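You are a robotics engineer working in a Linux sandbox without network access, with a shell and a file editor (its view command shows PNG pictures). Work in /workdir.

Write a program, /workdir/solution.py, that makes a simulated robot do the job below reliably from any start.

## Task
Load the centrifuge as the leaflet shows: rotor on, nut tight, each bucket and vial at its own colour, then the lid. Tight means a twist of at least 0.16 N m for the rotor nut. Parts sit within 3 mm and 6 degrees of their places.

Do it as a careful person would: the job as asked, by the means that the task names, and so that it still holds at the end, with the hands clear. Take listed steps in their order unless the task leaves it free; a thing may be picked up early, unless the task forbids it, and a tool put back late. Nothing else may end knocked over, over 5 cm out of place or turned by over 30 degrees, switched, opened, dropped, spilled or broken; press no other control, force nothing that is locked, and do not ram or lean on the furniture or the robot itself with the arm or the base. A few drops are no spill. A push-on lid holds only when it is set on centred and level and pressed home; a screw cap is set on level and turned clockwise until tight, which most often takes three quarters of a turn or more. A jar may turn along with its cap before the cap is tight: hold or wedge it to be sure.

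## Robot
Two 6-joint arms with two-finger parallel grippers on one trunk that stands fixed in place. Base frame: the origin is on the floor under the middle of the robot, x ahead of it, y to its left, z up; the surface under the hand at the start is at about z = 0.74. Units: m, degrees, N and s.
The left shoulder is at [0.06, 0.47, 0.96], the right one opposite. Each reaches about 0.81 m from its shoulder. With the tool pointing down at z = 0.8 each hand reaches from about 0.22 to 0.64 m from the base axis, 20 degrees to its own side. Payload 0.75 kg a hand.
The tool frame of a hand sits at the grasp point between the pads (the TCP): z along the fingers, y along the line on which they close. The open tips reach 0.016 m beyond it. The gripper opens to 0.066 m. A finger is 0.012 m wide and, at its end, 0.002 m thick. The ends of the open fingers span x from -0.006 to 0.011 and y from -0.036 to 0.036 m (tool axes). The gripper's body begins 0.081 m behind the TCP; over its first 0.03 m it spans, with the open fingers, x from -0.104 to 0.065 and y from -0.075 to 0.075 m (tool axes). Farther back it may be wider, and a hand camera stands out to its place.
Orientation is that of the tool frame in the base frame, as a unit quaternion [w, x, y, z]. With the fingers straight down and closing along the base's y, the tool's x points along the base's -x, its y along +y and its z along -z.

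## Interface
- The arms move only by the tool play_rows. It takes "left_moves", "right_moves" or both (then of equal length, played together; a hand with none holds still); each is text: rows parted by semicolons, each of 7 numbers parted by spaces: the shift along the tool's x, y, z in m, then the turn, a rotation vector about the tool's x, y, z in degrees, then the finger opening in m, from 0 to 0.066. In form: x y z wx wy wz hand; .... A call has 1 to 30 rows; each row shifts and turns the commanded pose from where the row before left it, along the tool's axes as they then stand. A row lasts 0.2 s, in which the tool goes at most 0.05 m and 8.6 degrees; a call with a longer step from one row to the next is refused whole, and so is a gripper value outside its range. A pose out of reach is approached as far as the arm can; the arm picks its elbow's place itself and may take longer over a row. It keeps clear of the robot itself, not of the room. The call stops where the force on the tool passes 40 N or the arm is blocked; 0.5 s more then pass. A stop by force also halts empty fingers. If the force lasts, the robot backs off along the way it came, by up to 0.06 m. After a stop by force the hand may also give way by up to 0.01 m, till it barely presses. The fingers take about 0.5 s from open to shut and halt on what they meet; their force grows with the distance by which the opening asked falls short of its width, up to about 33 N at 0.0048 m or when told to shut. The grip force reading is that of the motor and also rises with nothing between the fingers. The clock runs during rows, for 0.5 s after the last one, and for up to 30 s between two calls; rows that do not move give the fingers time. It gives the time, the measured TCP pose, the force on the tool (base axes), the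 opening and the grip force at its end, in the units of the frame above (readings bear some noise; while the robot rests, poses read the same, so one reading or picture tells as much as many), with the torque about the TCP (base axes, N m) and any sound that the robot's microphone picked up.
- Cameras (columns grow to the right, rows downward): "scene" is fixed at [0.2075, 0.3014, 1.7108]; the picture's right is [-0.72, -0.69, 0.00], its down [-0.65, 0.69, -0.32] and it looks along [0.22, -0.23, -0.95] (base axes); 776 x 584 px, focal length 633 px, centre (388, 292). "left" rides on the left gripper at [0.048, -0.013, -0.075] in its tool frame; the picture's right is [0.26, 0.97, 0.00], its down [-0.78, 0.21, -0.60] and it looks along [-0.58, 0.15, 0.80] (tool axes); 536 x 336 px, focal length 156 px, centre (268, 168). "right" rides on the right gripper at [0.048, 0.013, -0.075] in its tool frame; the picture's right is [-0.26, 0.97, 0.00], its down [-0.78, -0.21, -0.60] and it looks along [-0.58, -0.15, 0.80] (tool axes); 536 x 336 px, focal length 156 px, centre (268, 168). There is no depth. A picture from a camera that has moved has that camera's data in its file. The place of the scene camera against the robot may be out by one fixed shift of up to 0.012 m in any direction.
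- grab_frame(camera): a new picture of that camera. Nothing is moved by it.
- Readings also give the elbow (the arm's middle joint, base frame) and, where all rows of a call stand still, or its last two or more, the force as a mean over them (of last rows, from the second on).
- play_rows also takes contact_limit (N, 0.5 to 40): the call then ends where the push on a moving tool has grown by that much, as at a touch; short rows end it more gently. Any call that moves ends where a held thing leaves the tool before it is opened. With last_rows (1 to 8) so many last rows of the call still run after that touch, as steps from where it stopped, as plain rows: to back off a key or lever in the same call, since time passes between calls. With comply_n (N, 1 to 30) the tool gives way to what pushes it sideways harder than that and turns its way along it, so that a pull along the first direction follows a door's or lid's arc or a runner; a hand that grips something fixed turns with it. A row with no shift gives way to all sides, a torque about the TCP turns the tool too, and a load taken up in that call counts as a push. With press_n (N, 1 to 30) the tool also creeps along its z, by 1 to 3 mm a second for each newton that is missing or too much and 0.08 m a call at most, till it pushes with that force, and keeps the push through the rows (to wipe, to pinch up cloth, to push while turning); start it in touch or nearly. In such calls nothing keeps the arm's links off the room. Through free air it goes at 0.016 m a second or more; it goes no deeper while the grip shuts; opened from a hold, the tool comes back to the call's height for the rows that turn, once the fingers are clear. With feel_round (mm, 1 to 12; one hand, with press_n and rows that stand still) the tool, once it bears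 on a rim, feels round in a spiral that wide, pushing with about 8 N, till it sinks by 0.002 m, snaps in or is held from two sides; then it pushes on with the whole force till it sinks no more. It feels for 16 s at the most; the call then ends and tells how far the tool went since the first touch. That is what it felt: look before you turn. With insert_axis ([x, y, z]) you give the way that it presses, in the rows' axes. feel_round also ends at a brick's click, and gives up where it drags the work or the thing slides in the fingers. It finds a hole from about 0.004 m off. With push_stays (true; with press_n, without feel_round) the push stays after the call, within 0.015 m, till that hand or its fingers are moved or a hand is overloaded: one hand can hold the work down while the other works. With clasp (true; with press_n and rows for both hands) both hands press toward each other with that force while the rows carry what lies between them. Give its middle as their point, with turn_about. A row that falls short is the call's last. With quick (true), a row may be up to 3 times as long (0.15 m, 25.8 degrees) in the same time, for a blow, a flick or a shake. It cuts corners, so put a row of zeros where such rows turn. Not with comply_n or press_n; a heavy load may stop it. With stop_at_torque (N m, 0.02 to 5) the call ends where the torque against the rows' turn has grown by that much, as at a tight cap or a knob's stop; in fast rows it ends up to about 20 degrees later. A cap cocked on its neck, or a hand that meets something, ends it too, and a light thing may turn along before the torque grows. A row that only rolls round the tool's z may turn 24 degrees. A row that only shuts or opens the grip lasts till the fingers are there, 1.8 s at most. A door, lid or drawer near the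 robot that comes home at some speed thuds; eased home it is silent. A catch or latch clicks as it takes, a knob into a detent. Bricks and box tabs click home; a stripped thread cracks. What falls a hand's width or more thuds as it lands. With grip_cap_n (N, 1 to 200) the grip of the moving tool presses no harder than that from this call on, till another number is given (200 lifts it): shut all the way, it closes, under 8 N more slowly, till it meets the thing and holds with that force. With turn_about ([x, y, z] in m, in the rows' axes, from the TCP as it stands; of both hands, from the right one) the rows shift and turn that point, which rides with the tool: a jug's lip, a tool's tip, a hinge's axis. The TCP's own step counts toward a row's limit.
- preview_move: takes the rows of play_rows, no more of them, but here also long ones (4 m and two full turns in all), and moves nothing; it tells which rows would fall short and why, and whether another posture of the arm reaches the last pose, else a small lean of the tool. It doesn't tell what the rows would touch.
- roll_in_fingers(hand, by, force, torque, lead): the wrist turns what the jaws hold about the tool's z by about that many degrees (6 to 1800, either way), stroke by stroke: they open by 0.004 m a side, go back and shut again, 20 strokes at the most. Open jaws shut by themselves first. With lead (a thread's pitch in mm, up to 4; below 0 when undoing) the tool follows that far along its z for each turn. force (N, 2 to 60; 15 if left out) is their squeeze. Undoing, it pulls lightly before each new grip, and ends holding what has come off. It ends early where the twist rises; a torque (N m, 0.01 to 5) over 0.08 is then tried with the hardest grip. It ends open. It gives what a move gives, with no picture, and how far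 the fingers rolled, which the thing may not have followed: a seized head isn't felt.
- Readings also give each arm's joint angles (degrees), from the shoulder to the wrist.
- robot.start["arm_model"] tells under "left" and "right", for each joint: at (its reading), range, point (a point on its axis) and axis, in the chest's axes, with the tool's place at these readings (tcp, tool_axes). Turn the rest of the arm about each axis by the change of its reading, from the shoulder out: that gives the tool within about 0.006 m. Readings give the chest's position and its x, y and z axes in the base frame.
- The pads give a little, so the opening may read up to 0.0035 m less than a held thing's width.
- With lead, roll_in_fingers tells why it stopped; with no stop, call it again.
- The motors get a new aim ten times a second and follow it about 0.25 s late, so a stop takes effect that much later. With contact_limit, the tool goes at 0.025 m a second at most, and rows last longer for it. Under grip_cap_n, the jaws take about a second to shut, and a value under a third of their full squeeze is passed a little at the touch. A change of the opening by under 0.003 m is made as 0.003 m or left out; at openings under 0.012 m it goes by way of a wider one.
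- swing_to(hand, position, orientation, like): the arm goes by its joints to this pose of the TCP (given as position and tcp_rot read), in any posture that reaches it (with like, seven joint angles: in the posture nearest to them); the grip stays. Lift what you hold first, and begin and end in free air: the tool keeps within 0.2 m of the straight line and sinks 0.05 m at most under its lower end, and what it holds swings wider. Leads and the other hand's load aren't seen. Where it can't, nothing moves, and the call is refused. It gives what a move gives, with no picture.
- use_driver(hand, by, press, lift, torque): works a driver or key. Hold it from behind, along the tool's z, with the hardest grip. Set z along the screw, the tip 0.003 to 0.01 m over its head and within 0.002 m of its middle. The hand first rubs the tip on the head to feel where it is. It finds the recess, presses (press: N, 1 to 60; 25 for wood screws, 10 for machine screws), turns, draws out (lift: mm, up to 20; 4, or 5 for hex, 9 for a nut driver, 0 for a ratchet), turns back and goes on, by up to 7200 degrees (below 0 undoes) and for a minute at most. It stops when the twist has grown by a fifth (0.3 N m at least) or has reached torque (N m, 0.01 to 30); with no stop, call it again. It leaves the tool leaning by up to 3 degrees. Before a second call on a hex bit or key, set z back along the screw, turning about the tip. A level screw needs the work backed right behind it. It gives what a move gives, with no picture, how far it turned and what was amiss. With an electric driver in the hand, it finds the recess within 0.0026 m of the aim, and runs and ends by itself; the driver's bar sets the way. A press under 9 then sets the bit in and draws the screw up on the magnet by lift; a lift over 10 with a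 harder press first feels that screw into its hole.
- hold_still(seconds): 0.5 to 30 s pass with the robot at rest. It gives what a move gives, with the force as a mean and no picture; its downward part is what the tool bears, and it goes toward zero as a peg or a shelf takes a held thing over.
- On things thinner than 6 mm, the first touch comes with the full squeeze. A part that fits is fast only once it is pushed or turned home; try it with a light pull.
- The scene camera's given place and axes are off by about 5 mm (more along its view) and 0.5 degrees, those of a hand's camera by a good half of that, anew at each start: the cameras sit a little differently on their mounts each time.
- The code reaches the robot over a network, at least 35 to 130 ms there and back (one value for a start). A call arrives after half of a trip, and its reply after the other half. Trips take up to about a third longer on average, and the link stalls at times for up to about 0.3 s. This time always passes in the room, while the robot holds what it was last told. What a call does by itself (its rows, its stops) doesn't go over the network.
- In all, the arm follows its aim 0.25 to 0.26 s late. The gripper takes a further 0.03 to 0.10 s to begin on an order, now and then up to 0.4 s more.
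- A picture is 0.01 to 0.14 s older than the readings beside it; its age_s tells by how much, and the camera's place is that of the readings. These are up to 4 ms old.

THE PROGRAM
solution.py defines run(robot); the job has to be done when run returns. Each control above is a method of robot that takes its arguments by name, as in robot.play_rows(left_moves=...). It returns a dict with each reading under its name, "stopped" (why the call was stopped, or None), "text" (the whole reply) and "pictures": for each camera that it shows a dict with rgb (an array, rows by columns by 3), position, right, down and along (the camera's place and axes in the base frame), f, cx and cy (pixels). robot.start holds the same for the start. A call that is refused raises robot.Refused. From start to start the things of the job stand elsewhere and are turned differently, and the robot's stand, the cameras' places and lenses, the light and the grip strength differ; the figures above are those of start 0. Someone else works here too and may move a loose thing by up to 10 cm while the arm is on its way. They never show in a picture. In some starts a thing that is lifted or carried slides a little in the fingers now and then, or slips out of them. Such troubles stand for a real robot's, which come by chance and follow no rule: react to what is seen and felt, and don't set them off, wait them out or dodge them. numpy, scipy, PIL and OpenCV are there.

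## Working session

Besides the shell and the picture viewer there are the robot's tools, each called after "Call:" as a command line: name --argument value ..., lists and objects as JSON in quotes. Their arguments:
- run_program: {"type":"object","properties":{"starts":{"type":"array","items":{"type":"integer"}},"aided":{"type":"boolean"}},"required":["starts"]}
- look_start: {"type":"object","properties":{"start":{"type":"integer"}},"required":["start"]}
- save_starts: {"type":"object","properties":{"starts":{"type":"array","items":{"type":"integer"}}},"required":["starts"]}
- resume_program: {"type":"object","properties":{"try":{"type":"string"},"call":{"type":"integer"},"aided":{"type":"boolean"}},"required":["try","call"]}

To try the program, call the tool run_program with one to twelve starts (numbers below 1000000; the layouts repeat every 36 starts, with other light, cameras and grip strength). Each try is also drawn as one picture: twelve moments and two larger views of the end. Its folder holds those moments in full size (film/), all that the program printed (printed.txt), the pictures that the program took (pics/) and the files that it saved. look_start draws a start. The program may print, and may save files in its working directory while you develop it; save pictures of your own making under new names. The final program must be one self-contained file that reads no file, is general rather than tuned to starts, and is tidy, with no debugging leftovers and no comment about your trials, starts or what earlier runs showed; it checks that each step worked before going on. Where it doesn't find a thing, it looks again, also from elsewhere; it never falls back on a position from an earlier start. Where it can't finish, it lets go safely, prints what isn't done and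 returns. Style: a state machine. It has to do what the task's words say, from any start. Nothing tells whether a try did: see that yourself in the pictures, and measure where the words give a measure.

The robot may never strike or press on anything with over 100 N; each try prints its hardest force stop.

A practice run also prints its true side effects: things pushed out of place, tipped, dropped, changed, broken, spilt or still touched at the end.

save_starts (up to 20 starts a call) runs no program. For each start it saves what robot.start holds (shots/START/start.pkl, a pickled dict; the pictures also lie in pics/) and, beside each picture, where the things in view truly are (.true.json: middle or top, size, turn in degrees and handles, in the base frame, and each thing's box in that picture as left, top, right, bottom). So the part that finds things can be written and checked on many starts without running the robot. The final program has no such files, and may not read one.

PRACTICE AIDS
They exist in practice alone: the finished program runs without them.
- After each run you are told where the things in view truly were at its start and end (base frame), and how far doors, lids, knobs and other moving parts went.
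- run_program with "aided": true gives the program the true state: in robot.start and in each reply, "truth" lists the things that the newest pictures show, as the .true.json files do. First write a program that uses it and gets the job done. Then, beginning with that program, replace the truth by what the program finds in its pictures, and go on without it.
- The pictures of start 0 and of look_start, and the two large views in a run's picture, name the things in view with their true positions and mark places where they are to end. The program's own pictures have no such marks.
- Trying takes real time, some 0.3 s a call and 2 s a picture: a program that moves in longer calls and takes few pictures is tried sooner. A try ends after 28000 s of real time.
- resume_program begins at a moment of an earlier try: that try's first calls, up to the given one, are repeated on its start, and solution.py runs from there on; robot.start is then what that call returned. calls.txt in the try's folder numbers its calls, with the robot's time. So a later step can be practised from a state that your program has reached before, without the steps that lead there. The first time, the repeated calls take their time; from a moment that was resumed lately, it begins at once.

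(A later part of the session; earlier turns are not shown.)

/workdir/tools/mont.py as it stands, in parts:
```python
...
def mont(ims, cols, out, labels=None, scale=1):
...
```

View /workdir/view/a.png

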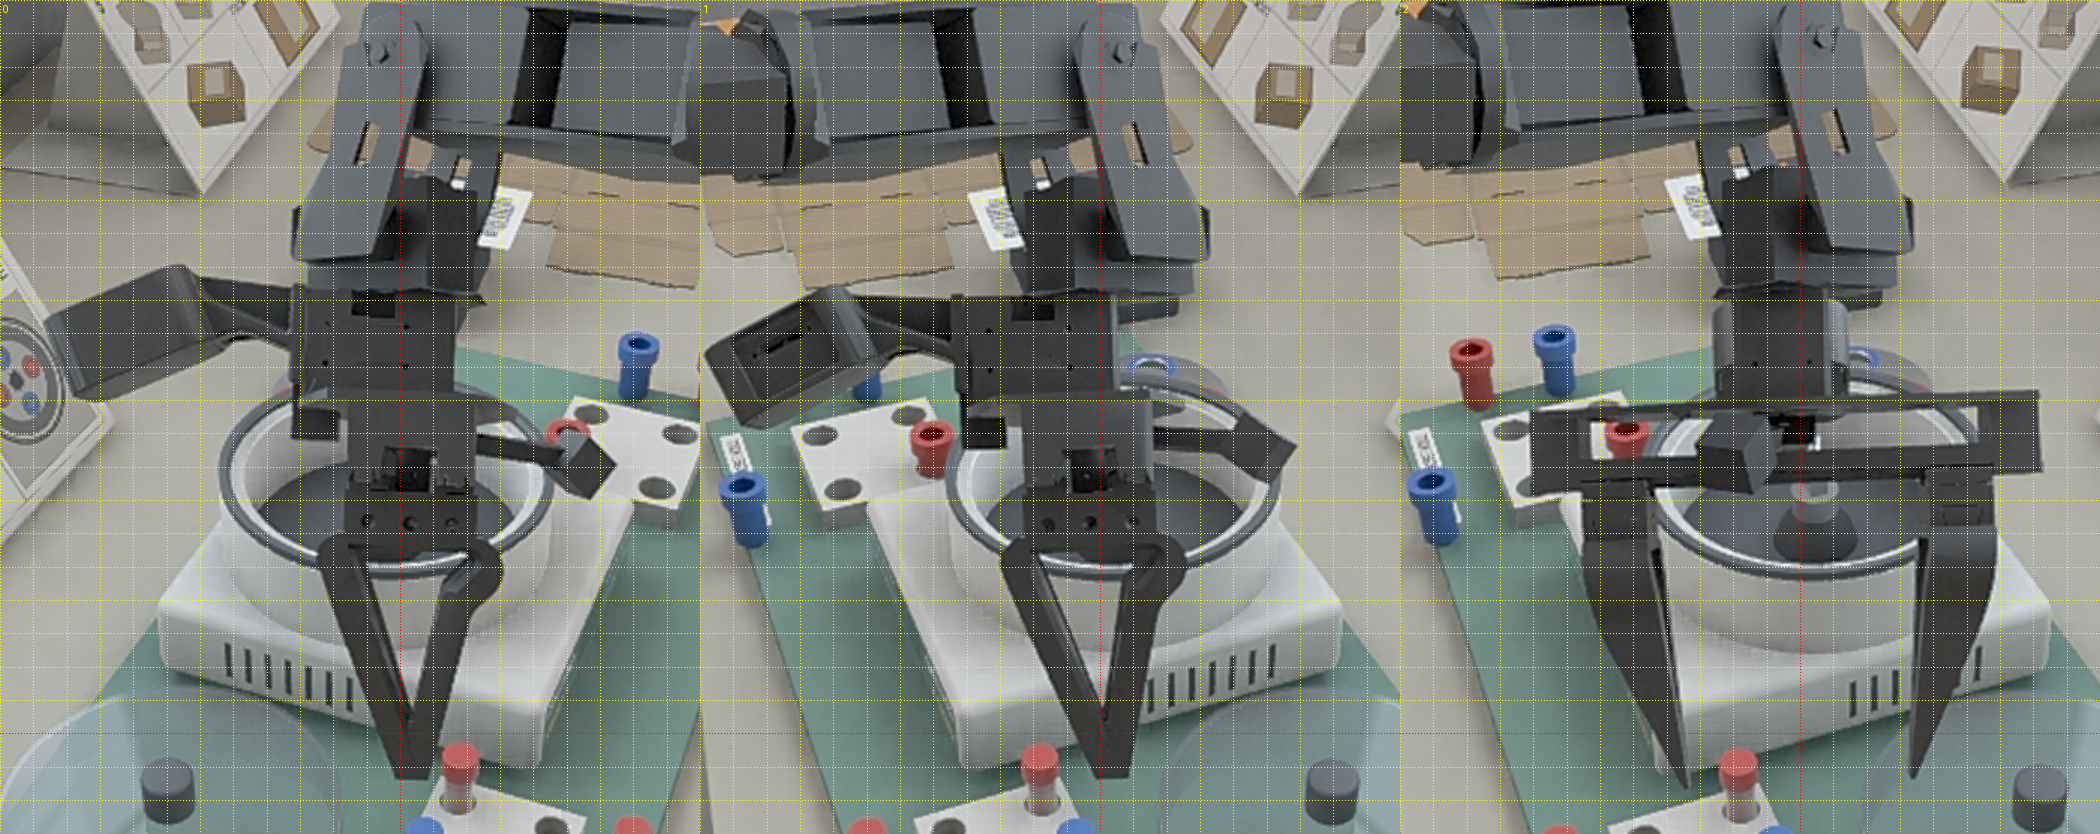

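View /workdir/view/b.png

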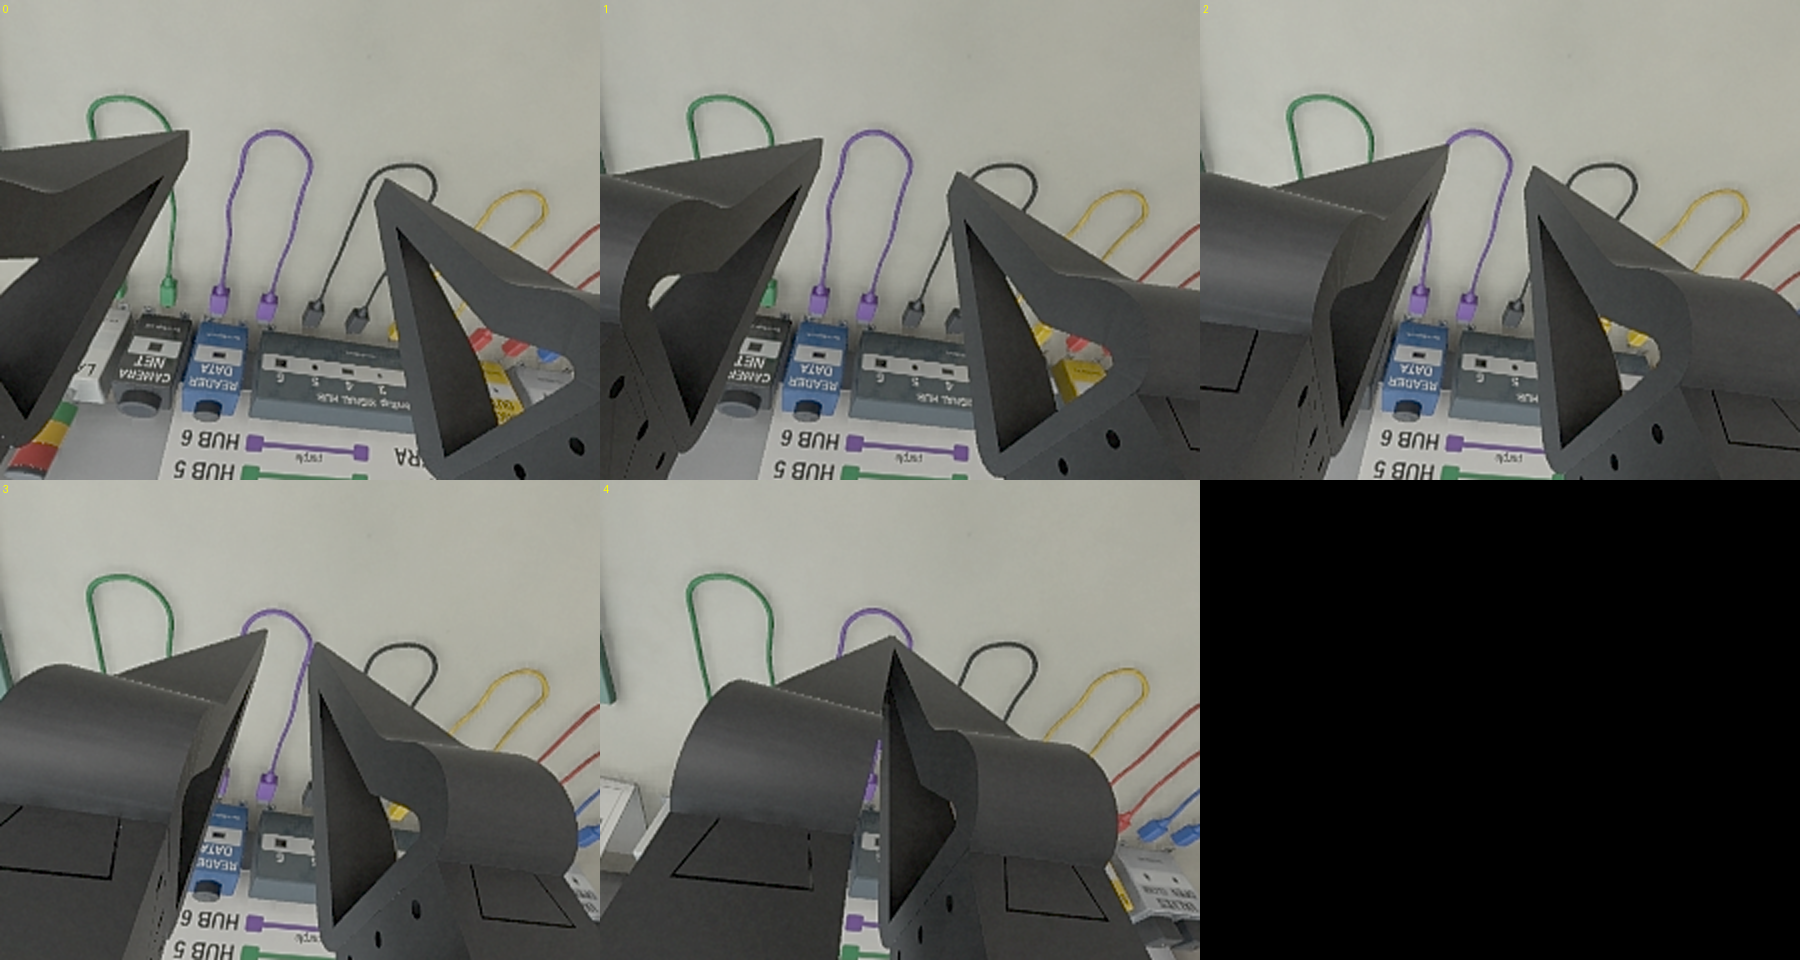

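```bash
cd /workdir && ls -la . tools runs && cat tools/geo.py tools/kin.py tools/exp_head.py
```

```text
.:
total 84
drwxr-xr-x  8 agent agent  4096 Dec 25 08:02 .
drwxr-xr-x 22 root  root   4096 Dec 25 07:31 ..
-rw-r--r--  1 agent agent  2649 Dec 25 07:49 ba1.pkl
-rw-r--r--  1 agent agent 32813 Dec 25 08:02 ba2.pkl
drwxr-xr-x  2 agent agent  4096 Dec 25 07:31 pics
drwxr-xr-x  7 agent agent  4096 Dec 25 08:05 runs
drwxr-xr-x 38 agent agent  4096 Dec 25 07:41 shots
-rw-r--r--  1 agent agent  4148 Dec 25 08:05 solution.py
drwxr-xr-x  3 agent agent  4096 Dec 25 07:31 start0
drwxr-xr-x  2 agent agent  4096 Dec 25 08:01 tools
drwxr-xr-x  2 agent agent  4096 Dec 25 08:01 view

runs:
total 28
drwxr-xr-x 7 agent agent 4096 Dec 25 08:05 .
drwxr-xr-x 8 agent agent 4096 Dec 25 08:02 ..
drwxr-xr-x 4 agent agent 4096 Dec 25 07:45 003_start0
drwxr-xr-x 4 agent agent 4096 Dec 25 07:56 004_start0
drwxr-xr-x 4 agent agent 4096 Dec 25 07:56 004_start10
drwxr-xr-x 4 agent agent 4096 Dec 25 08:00 005_start10
drwxr-xr-x 4 agent agent 4096 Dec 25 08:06 006_start11

tools:
total 40
drwxr-xr-x 2 agent agent 4096 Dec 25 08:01 .
drwxr-xr-x 8 agent agent 4096 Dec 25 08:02 ..
-rw-r--r-- 1 agent agent  924 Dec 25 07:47 ba0.py
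-rw-r--r-- 1 agent agent 6104 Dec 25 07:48 ba1.py
-rw-r--r-- 1 agent agent 1803 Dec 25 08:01 ba2.py
-rw-r--r-- 1 agent agent 1330 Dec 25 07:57 exp_head.py
-rw-r--r-- 1 agent agent 2072 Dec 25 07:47 geo.py
-rw-r--r-- 1 agent agent 1805 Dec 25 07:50 kin.py
-rw-r--r-- 1 agent agent  790 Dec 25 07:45 mont.py
import numpy as np, cv2, json, pickle
from scipy.spatial.transform import Rotation as Rot
from PIL import Image
class Cam:
    def __init__(s,d):
        s.p=np.array(d['position'],float); M=np.c_[d['right'],d['down'],d['along']].astype(float)
        u,_,vt=np.linalg.svd(M); s.R=u@vt; s.f=d['f']; s.c=np.array([d['cx']-.5,d['cy']-.5]); s.rgb=d.get('rgb')
    def moved(s,x):
        import copy
        c=copy.copy(s); c.p=s.p+x[:3]; c.R=Rot.from_rotvec(x[3:6]).as_matrix()@s.R; return c
    def proj(s,X):
        Y=(np.asarray(X)-s.p)@s.R
        return s.f*Y[...,:2]/np.maximum(Y[...,2:],1e-4)+s.c
    def ray(s,uv):
        uv=np.asarray(uv,float)
        d=np.concatenate([(uv-s.c)/s.f,np.ones(uv.shape[:-1]+(1,))],-1)@s.R.T
        return d/np.linalg.norm(d,axis=-1,keepdims=True)
    def onz(s,uv,z):
        d=s.ray(uv); return s.p+d*((z-s.p[2])/d[...,2:])
def circle(c,r,n=64):
    a=np.arange(n)*2*np.pi/n
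    return np.array(c)+np.c_[r*np.cos(a),r*np.sin(a),0*a]
def Rz(d): return Rot.from_euler('z',d,degrees=True).as_matrix()
def truth(s):
    th={}
    for c in ['scene','left','right']:
        for t in json.load(open(f'/workdir/shots/{s%36}/pics/000_{c}.true.json'))['things']:
            th[(t['name'],tuple(t['centre']))]=t
    return list(th.values())
def start(s): return pickle.load(open(f'/workdir/shots/{s}/start.pkl','rb'))
def draw(cam,curves,k=3,box=None,gain=1.0):
    im=cv2.resize(np.clip(cam.rgb*gain,0,255).astype(np.uint8),None,fx=k,fy=k,interpolation=cv2.INTER_CUBIC)
    for X in curves:
        ok=((X-cam.p)@cam.R)[:,2]>0.01
        for u in (cam.proj(X[ok])+.5)*k-.5:
            if abs(u).max()<1e4: cv2.circle(im,(int(u[0]*16),int(u[1]*16)),12,(255,255,0),-1,cv2.LINE_AA,4)
    if box: im=im[max(0,box[1]*k):box[3]*k,max(0,box[0]*k):box[2]*k]
    return im
def ortho(cam,c,z,half,res):
    n=int(2*half/res); g=(np.arange(n)-n/2+.5)*res
    X=np.stack([c[0]-g[:,None]+0*g[None],c[1]-g[None]+0*g[:,None],np.full((n,n),z)],-1)
    uv=cam.proj(X).astype(np.float32)
    return cv2.remap(cam.rgb,uv[...,0],uv[...,1],cv2.INTER_CUBIC)
import numpy as np
from scipy.spatial.transform import Rotation as Rot
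SH={'left':np.array([.0601,.47,.9601]),'right':np.array([.0601,-.47,.9601])}
L1=np.hypot(.06,.3); A1=np.arctan2(.06,.3); L2=.3; L3=.2
def rz(a): c,s=np.cos(a),np.sin(a); return np.array([[c,-s,0],[s,c,0],[0,0,1]])
def ry(a): c,s=np.cos(a),np.sin(a); return np.array([[c,0,s],[0,1,0],[-s,0,c]])
def fk(h,q):
    Rb=rz(q[0]); e=SH[h]+Rb@ry(q[1]+A1)[:,2]*L1
    Rf=Rb@ry(q[1]+q[2]); w=e+Rf[:,2]*L2
    R=Rf@rz(q[3])@ry(q[4])@rz(q[5])
    return w+R[:,2]*L3,R,e
def ik(h,p,R):
    w=p-R[:,2]*L3-SH[h]; d=np.linalg.norm(w)
    az=np.arctan2(w[1],w[0]); el=np.arctan2(np.hypot(w[0],w[1]),w[2])
    a=np.arccos(np.clip((L1**2+d*d-L2**2)/(2*L1*d),-1,1)); b=np.arccos(np.clip((L2**2+d*d-L1**2)/(2*L2*d),-1,1))
    q2=el-a-A1; q3=el+b-q2
    M=(rz(az)@ry(q2+q3)).T@R
    return np.array([az,q2,q3,np.arctan2(M[1,2],M[0,2]),np.arccos(np.clip(M[2,2],-1,1)),np.arctan2(M[2,1],-M[2,0])])
def q2R(q): return Rot.from_quat([q[1],q[2],q[3],q[0]]).as_matrix()
def joints(r,h):
    a=np.radians(np.array(r[h+'_joint angles']))[[0,1,3,4,5,6]]
    return a*([-1,1,1,-1,1,-1] if h=='left' else 1)
def jac(h,q):
    p,R,e=fk(h,q); J=np.zeros((9,6))
    for j in range(6):
        p2,R2,e2=fk(h,q+1e-6*np.eye(6)[j]); J[:,j]=np.r_[p2-p,Rot.from_matrix(R2@R.T).as_rotvec(),e2-e]/1e-6
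    return J
def qmeas(r,h):
    q=joints(r,h); p,R,e=fk(h,q); J=jac(h,q)
    res=np.r_[np.array(r[h+'_position'])-p,Rot.from_matrix(q2R(r[h+'_tcp_rot'])@R.T).as_rotvec(),np.array(r[h+'_elbow'])-e,np.zeros(6)]
    w=1/np.r_[[5e-5]*3,[6e-4]*3,[5e-5]*3,[5e-4]*6]
    A=np.vstack([J,np.eye(6)])*w[:,None]
    dq=np.linalg.lstsq(A,res*w,rcond=None)[0]
    return q+dq,(A@dq-res*w)
def toolR(az,tilt,roll=0): return rz(np.radians(az))@ry(np.radians(180-tilt))@rz(np.radians(roll))
import pickle
np.set_printoptions(precision=2,suppress=True,linewidth=200)
class X:
    def __init__(s,robot):
        s.robot=robot; st=robot.start; s.log=[]; s.last=st
        s.cmd={h:(np.array(st[h+'_position']),q2R(st[h+'_tcp_rot'])) for h in SH}; s.g={h:.066 for h in SH}
    def go(s,h,p1,R1,extra=0,vs=0.03,ws=6,g=None,n=1,**k):
        p0,R0=s.cmd[h]; p1=np.array(p1)
        if g is not None: s.g[h]=g
        rv=Rot.from_matrix(R0.T@R1).as_rotvec()
        n=int(max(n,np.ceil(np.linalg.norm(p1-p0)/vs),np.ceil(np.degrees(np.linalg.norm(rv))/ws)))
        out=[];R=R0
        for i in range(n):
            out.append('%.6f %.6f %.6f %.5f %.5f %.5f %.4f'%(*(R.T@(p1-p0)/n),*np.degrees(rv/n),s.g[h]))
            R=R@Rot.from_rotvec(rv/n).as_matrix()
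        out+=['0 0 0 0 0 0 %.4f'%s.g[h]]*extra
        r=s.robot.play_rows(**{h+'_moves':'; '.join(out)},**k); s.cmd[h]=(p1,R1)
        s.last=r; s.log.append(dict(h=h,p=p1,R=R1,r=r)); return r
    def show(s,h,tag='',r=None):
        r=r or s.last; p,R=s.cmd[h]
        print(tag,'%.1f'%r['time'],np.degrees(qmeas(r,h)[0]-ik(h,p,R)),((r[h+'_position']-p)*1000).round(1),r[h+'_ft_force'],r[h+'_ft_torque'],r[h+'_opening'],r['stopped'] or '')
    def snap(s,h):
        pic=s.robot.grab_frame(camera=h)['pictures'][h]; s.log[-1].setdefault('pics',{})[h]=pic; return pic
```

View /workdir/start0/pics/000_scene.png

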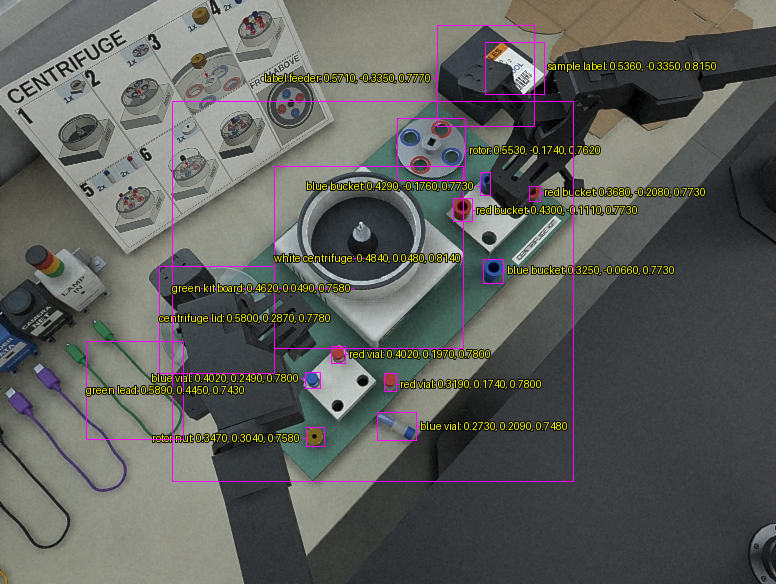

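```bash
cd /workdir && cat tools/ba1.py tools/ba2.py tools/mont.py; ls view runs/003_start0 runs/003_start0/pics | head -120
```

```text
import sys; sys.path.insert(0,'tools')
from geo import *; from mont import mont
from scipy.ndimage import map_coordinates
from scipy.optimize import least_squares
L=pickle.load(open('runs/003_start0/log.pkl','rb'))
cams=[Cam(list(r['pictures'].values())[0]) for r in L]
for c in cams:
    I=cv2.GaussianBlur(c.rgb.astype(np.float32),(0,0),0.6)
    c.ch={'L':I.mean(2),'G':(I[...,1]-I[...,0])/(I.mean(2)+15)*150,'R':(I[...,0]-I[...,1]),'B':I[...,2]-I[...,0],'Y':(I[...,0]-I[...,2])}
RB=Rz(-1); B=np.array([.462,.049,0])
P0=dict(rimR=.093,rimZ=.861,rimr=.087,rimz2=.862,floorR=.079,floorZ=.805,cu=.035,cv=0.,
  r1u0=-.11,r1u1=-.01,r1v0=-.245,r1v1=-.14,r1z=.772,h1=.013,r2u0=-.129,r2u1=-.046,r2v0=.131,r2v1=.217,r2z=.776,h2=.009,
  seatR=.013,seatZ=.842,coneR=.022,ringR=.017,ringZ=.756,ringD=.038,rotR=.059,hubR=.015,holeR=.0125,rx=.553,ry=-.174,ryaw=.016*1.745*.1*100/10)
P0['ryaw']=np.radians(16)/10
def line(a,b,n): t=(np.arange(n)[:,None]+.5)/n; a=np.array(a);b=np.array(b); return a+t*(b-a),np.tile(b-a,(n,1))/np.linalg.norm(b-a)
def circ(c,r,n):
    a=np.arange(n)*2*np.pi/n; return circle(c,r,n),np.c_[-np.sin(a),np.cos(a),0*a]
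def rect(u0,u1,v0,v1,z,n):
    q=[(u0,v0,z),(u1,v0,z),(u1,v1,z),(u0,v1,z)]
    l=[line(q[i],q[(i+1)%4],n) for i in range(4)]
    return np.vstack([a for a,b in l]),np.vstack([b for a,b in l])
def model(P):
    E=[]
    def add(e,ch,s,w=True):
        X,T=e
        E.append((X@RB.T+B,T@RB.T,ch,s) if w else (X,T,ch,s))
    # s=+1: channel higher inside
    add(rect(-.16,.16,-.3,.3,.75,60),'G',1)
    cu,cv=P['cu'],P['cv']
    add(circ((cu,cv,P['rimZ']),P['rimR'],90),'L',-1)
    add(circ((cu,cv,P['rimz2']),P['rimr'],90),'L',1)
    add(circ((cu,cv,P['floorZ']),P['floorR'],90),'L',-1)
    add(circ((cu,cv,P['floorZ']),P['coneR'],30),'L',-1)
    add(circ((cu,cv,P['seatZ']),P['seatR'],30),'L',1)
    add(rect(P['r1u0'],P['r1u1'],P['r1v0'],P['r1v1'],P['r1z'],20),'L',1)
    add(rect(P['r2u0'],P['r2u1'],P['r2v0'],P['r2v1'],P['r2z'],20),'L',1)
    for v in(-.16,-.225): add(circ((-.09,v,P['r1z']),P['h1'],20),'L',-1)
    for v in(.148,.2): add(circ((-.1125,v,P['r2z']),P['h2'],20),'L',-1)
    rc=np.array([P['rx'],P['ry'],0])
    for k in range(4):
        a=P['ryaw']*10+k*np.pi/2
        add(circ(rc+[P['ringD']*np.cos(a),P['ringD']*np.sin(a),P['ringZ']],P['ringR'],30),'BR'[k%2],1,False)
        add(circ(rc+[P['ringD']*np.cos(a),P['ringD']*np.sin(a),P['ringZ']],P['holeR'],30),'BR'[k%2],-1,False)
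    add(circ(rc+[0,0,P['ringZ']],P['rotR'],60),'L',1,False)
    add(circ(rc+[0,0,.774],P['hubR'],30),'L',1,False)
    for t in T0:
        n=t['name'].split()
        if n[-1] in('bucket','vial') and t['tilt']<2: add(circ(t['centre'][:2]+[t['foot_top_z'][1]],t['size'][0]/2,16),n[0][0].upper(),1,False)
    return np.vstack([e[0] for e in E]),np.vstack([e[1] for e in E]),np.concatenate([[e[2]]*len(e[0]) for e in E]),np.concatenate([[e[3]]*len(e[0]) for e in E])
T0=truth(0)
def visible(c,X):
    ok=((X-c.p)@c.R)[:,2]>0.02
    u=c.proj(X); h,w=c.rgb.shape[:2]
    ok&=(u[:,0]>3)&(u[:,0]<w-4)&(u[:,1]>3)&(u[:,1]<h-4)
    for t in np.linspace(0.01,.9,90):
        Y=((X+(c.p-X)*t)-B)@RB; r=np.hypot(Y[:,0]-.035,Y[:,1])
        ok&=~((Y[:,2]<.80)&(abs(Y[:,1])<.1)&(abs(Y[:,0]-.0225)<.1125))
        ok&=~((Y[:,2]<.853)&(r>.081)&(r<.09))
    if hasattr(c,'mask'): ok[ok]&=~c.mask[u[ok,1].astype(int),u[ok,0].astype(int)]
    return ok
def measure(c,M,rng):
    X,T,ch,s=M; ok=visible(c,X); i=np.nonzero(ok)[0]
    u=c.proj(X[i]); t=c.proj(X[i]+1e-4*T[i])-u; t/=np.linalg.norm(t,axis=1,keepdims=True)
    n=np.c_[-t[:,1],t[:,0]]
    d=np.arange(-rng-1,rng+1.01,.25); S=u[:,None]+d[None,:,None]*n[:,None]
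    V=np.zeros(S.shape[:2])
    for k in c.ch:
        m=ch[i]==k
        if m.any(): V[m]=map_coordinates(c.ch[k],[S[m][...,1],S[m][...,0]],order=3,mode='nearest')
    g=-(V[:,4:]-V[:,:-4])*s[i,None]; dd=d[2:-2]
    j=np.argmax(g*np.exp(-.5*(dd/(rng*1.0))**2),1); j=np.clip(j,1,len(dd)-2); a=np.arange(len(i))
    y0,y1,y2=g[a,j-1],g[a,j],g[a,j+1]
    off=dd[j]+.25*np.clip(.5*(y0-y2)/np.minimum(y0-2*y1+y2,-1e-6),-1,1)
    k=y1>4
    return i[k],(u+off[:,None]*n)[k],n[k]
for grp in (range(1,17),range(17,26)):
    m=np.max([cams[i].ch['L'] for i in grp][:-1],0)<45
    m=cv2.dilate(cv2.morphologyEx(m.astype(np.uint8),cv2.MORPH_OPEN,np.ones((3,3))),np.ones((7,7)))>0
    for i in grp: cams[i].mask=m
def fitcam(c,M,x):
    for rng in (14,10,7,5,3,2,2):
        i,u,n=measure(c.moved(x),M,rng)
        f=lambda x:np.r_[((c.moved(x).proj(M[0][i])-u)*n).sum(1),x[:3]/.005*rng/3,x[3:]/.06]
        x=least_squares(f,x,loss='cauchy',f_scale=rng/4,x_scale=[.001]*3+[.005]*3).x
    return x
if __name__=='__main__':
    use=[0,1,2,3,4,5,6,7,8,9,10,11,13,17,18,19,20,21,22,23,24]
    P=dict(P0); M=model(P); xs={i:fitcam(cams[i],M,np.zeros(6)) for i in use}
    keys=list(P)
    from scipy.sparse import lil_matrix
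    for it,rng in enumerate([4,3,3,2,2,1.5]):
        M=model(P); obs={i:measure(cams[i].moved(xs[i]),M,rng) for i in use}
        def f(z):
            X=model(dict(zip(keys,z)))[0]
            return np.concatenate([((cams[i].moved(z[len(keys)+6*k:][:6]).proj(X[obs[i][0]])-obs[i][1])*obs[i][2]).sum(1) for k,i in enumerate(use)])
        z=np.r_[[P[k] for k in keys],np.concatenate([xs[i] for i in use])]
        r=f(z); J=np.array([(f(z+1e-6*e)-r)/1e-6 for e in np.eye(len(z))]).T
        dz=np.zeros(len(z))
        for _ in range(15):
            w=1/(1+((r+J@dz)/(rng/5))**2); dz=-np.linalg.solve(J.T@(J*w[:,None])+np.eye(len(z))*1e3,J.T@(w*r))
        z+=dz; P=dict(zip(keys,z)); xs={i:z[len(keys)+6*k:][:6] for k,i in enumerate(use)}
        print(np.median(abs(f(z))))
        if it==1: xs={i:fitcam(cams[i],model(P),xs[i]) for i in use}
    print({k:round(v*1000,1) for k,v in P.items()})
    for i in use: print(i,np.round(xs[i][:3]*1000,1),np.round(np.degrees(xs[i][3:]),2),'camframe',np.round(np.degrees(xs[i][3:])@cams[i].R,2))
    pickle.dump((P,xs),open('ba1.pkl','wb'))
    M=model(P); idx=[1,3,4,5,6,9,13,17,18,20,22,24]
    mont([draw(cams[i].moved(xs[i]),[M[0][visible(cams[i].moved(xs[i]),M[0])][::2]],1) for i in idx],3,'view/a.png',idx)
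import sys; sys.path.insert(0,'tools')
import ba1
from ba1 import *
from kin import *
np.set_printoptions(precision=2,suppress=True,linewidth=200)
P,_=pickle.load(open('ba1.pkl','rb'))
res={}
for s in (0,10):
    T=truth(s); b=[t for t in T if 'kit' in t['name']][0]; ro=[t for t in T if t['name']=='rotor'][0]
    ba1.RB=Rz(b['yaw']+90); ba1.B=np.r_[b['centre'][:2],0]; ba1.T0=T
    P.update(rx=ro['centre'][0],ry=ro['centre'][1],ryaw=np.radians(ro['yaw']+90)/10)
    M=model(P)
    Lg=pickle.load(open(f'runs/004_start{s}/log.pkl','rb'))
    for h in SH:
        ls=[l for l in Lg if 'pic' in l and l['h']==h]
        cs=[Cam(l['pic']) for l in ls]
        for c in cs:
            I=cv2.GaussianBlur(c.rgb.astype(np.float32),(0,0),0.6)
            c.ch={'L':I.mean(2),'G':(I[...,1]-I[...,0])/(I.mean(2)+15)*150,'R':(I[...,0]-I[...,1]),'B':I[...,2]-I[...,0],'Y':(I[...,0]-I[...,2])}
            c.mask=cams[1 if h=='left' else 17].mask
        x=np.zeros(6)
        for l,c in zip(ls,cs):
            best=None
            Rm=q2R(l['r'][h+'_tcp_rot']); pm=np.array(l['r'][h+'_position'])
            for a in (-4,0,4):
                x0=x.copy(); rv=Rm[:,2]*np.radians(a); x0[3:]+=rv; x0[:3]+=np.cross(rv,c.p-pm)
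                xx=fitcam(c,M,x0); i,u,n=measure(c.moved(xx),M,2)
                sc=(abs(((c.moved(xx).proj(M[0][i])-u)*n).sum(1))<.6).sum()
                if best is None or sc>best[0]: best=(sc,xx)
            x=best[1]; dR=Rot.from_rotvec(x[3:]).as_matrix()
            pt=c.p+x[:3]+dR@(pm-c.p)
            q=qmeas(l['r'],h)[0]
            az=rz(q[0])
            print(s,h,np.degrees(q).round(0),best[0],'tcp(rad,lat,z)',(az.T@(pt-pm)*1000).round(1),'rot tool',np.degrees(Rm.T@x[3:]))
            res.setdefault((s,h),[]).append((q,pt,dR@Rm))
pickle.dump(res,open('ba2.pkl','wb'))
import sys, numpy as np
from PIL import Image, ImageDraw
def mont(ims, cols, out, labels=None, scale=1):
    ims=[Image.fromarray(np.ascontiguousarray(i)) if isinstance(i,np.ndarray) else i for i in ims]
    if scale!=1: ims=[i.resize((int(i.width*scale),int(i.height*scale)),Image.BICUBIC) for i in ims]
    w=max(i.width for i in ims);h=max(i.height for i in ims)
    rows=(len(ims)+cols-1)//cols
    M=Image.new('RGB',(w*cols,h*rows))
    for k,i in enumerate(ims):
        i=i.convert('RGB').copy()
        ImageDraw.Draw(i).text((3,3),str(labels[k] if labels else k),fill='yellow')
        M.paste(i,((k%cols)*w,(k//cols)*h))
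    M.save(out)
if __name__=='__main__':
    mont([Image.open(f) for f in sys.argv[3:]],int(sys.argv[1]),sys.argv[2],[f.split('/')[-1] for f in sys.argv[3:]])
runs/003_start0:
calls.txt
film
film.png
log.pkl
pics
printed.txt
solution.py

runs/003_start0/pics:
000_left.json
000_left.png
000_right.json
000_right.png
000_scene.json
000_scene.png
003_scene.json
003_scene.png
005_left.json
005_left.png
007_left.json
007_left.png
010_left.json
010_left.png
012_left.json
012_left.png
014_left.json
014_left.png
017_left.json
017_left.png
019_left.json
019_left.png
021_left.json
021_left.png
024_left.json
024_left.png
026_left.json
026_left.png
028_left.json
028_left.png
030_left.json
030_left.png
033_left.json
033_left.png
035_left.json
035_left.png
037_left.json
037_left.png
040_left.json
040_left.png
042_right.json
042_right.png
044_right.json
044_right.png
047_right.json
047_right.png
049_right.json
049_right.png
051_right.json
051_right.png
053_right.json
053_right.png
056_right.json
056_right.png
058_right.json
058_right.png
060_right.json
060_right.png

view:
a.png
b.png
ba2.txt
m0.png
m1.png
m2.png
m3.png
m4.png
m5.png
```

```bash
cd /workdir && cat > /tmp/v.py <<'E'
import sys; sys.path.insert(0,'tools')
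from geo import *; from mont import mont
L=pickle.load(open('runs/003_start0/log.pkl','rb'))
ims=[list(r['pictures'].values())[0]['rgb'] for r in L]
idx=[1,3,5,7,9,11,13,15,17,19,21,23]
mont([ims[i] for i in idx],3,'view/a.png',idx)
E
python /tmp/v.py; cat shots/0/pics/000_scene.true.json | head -c 3500
```

```text
{"time_s": 0.0, "things": [{"name": "white centrifuge", "centre": [0.484, 0.048, 0.814], "size": [0.2, 0.225, 0.128], "yaw": -91.0, "tilt": 0, "foot_top_z": [0.75, 0.878], "box": [274, 166, 463, 348]}, {"name": "rotor", "centre": [0.553, -0.174, 0.762], "size": [0.118, 0.118, 0.024], "yaw": -74.0, "tilt": 0, "foot_top_z": [0.75, 0.774], "box": [397, 118, 465, 180]}, {"name": "red bucket", "centre": [0.43, -0.111, 0.773], "size": [0.029, 0.029, 0.046], "yaw": 89.0, "tilt": 0, "foot_top_z": [0.75, 0.796], "box": [453, 198, 472, 221]}, {"name": "red vial", "centre": [0.402, 0.197, 0.78], "size": [0.018, 0.018, 0.06], "yaw": 89.0, "tilt": 0, "foot_top_z": [0.75, 0.81], "box": [331, 346, 345, 363]}, {"name": "red bucket", "centre": [0.368, -0.208, 0.773], "size": [0.029, 0.029, 0.046], "yaw": 36.0, "tilt": 0, "foot_top_z": [0.75, 0.796], "box": [529, 186, 540, 201]}, {"name": "red vial", "centre": [0.319, 0.174, 0.78], "size": [0.018, 0.018, 0.06], "yaw": 133.0, "tilt": 0, "foot_top_z": [0.75, 0.81], "box": [384, 373, 396, 391]}, {"name": "blue bucket", "centre": [0.429, -0.176, 0.773], "size": [0.029, 0.029, 0.046], "yaw": 89.0, "tilt": 0, "foot_top_z": [0.75, 0.796], "box": [480, 172, 490, 195]}, {"name": "blue vial", "centre": [0.273, 0.209, 0.748], "size": [0.018, 0.018, 0.06], "yaw": 112.0, "tilt": 88, "foot_top_z": [0.737, 0.76], "box": [377, 412, 416, 440]}, {"name": "blue bucket", "centre": [0.325, -0.066, 0.773], "size": [0.029, 0.029, 0.046], "yaw": 125.0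, "tilt": 0, "foot_top_z": [0.75, 0.796], "box": [483, 259, 503, 283]}, {"name": "blue vial", "centre": [0.402, 0.249, 0.78], "size": [0.018, 0.018, 0.06], "yaw": 89.0, "tilt": 0, "foot_top_z": [0.75, 0.81], "box": [305, 372, 320, 388]}, {"name": "centrifuge lid", "centre": [0.58, 0.287, 0.778], "size": [0.172, 0.172, 0.057], "yaw": -66.0, "tilt": 6, "foot_top_z": [0.738, 0.817], "box": [159, 266, 274, 373]}, {"name": "rotor nut", "centre": [0.347, 0.304, 0.758], "size": [0.026, 0.026, 0.016], "yaw": -148.0, "tilt": 0, "foot_top_z": [0.75, 0.766], "box": [306, 427, 324, 446]}, {"name": "green kit board", "centre": [0.462, 0.049, 0.758], "size": [0.6, 0.32, 0.036], "yaw": -91.0, "tilt": 0, "foot_top_z": [0.74, 0.776], "box": [172, 101, 573, 481]}, {"name": "green lead", "centre": [0.589, 0.445, 0.743], "corners": [[0.515, 0.463, 0.742], [0.517, 0.422, 0.742], [0.681, 0.419, 0.747], [0.681, 0.471, 0.747]], "top_z": 0.748, "box": [86, 341, 183, 439]}, {"name": "sample label", "centre": [0.536, -0.335, 0.815], "size": [0.095, 0.095, 0.0], "yaw": -90.0, "tilt": 0, "foot_top_z": [0.814, 0.816], "box": [485, 42, 544, 94]}, {"name": "label feeder", "centre": [0.571, -0.335, 0.777], "size": [0.12, 0.118, 0.075], "yaw": -90.0, "tilt": 0, "foot_top_z": [0.74, 0.815], "box": [437, 25, 534, 126]}]}
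```

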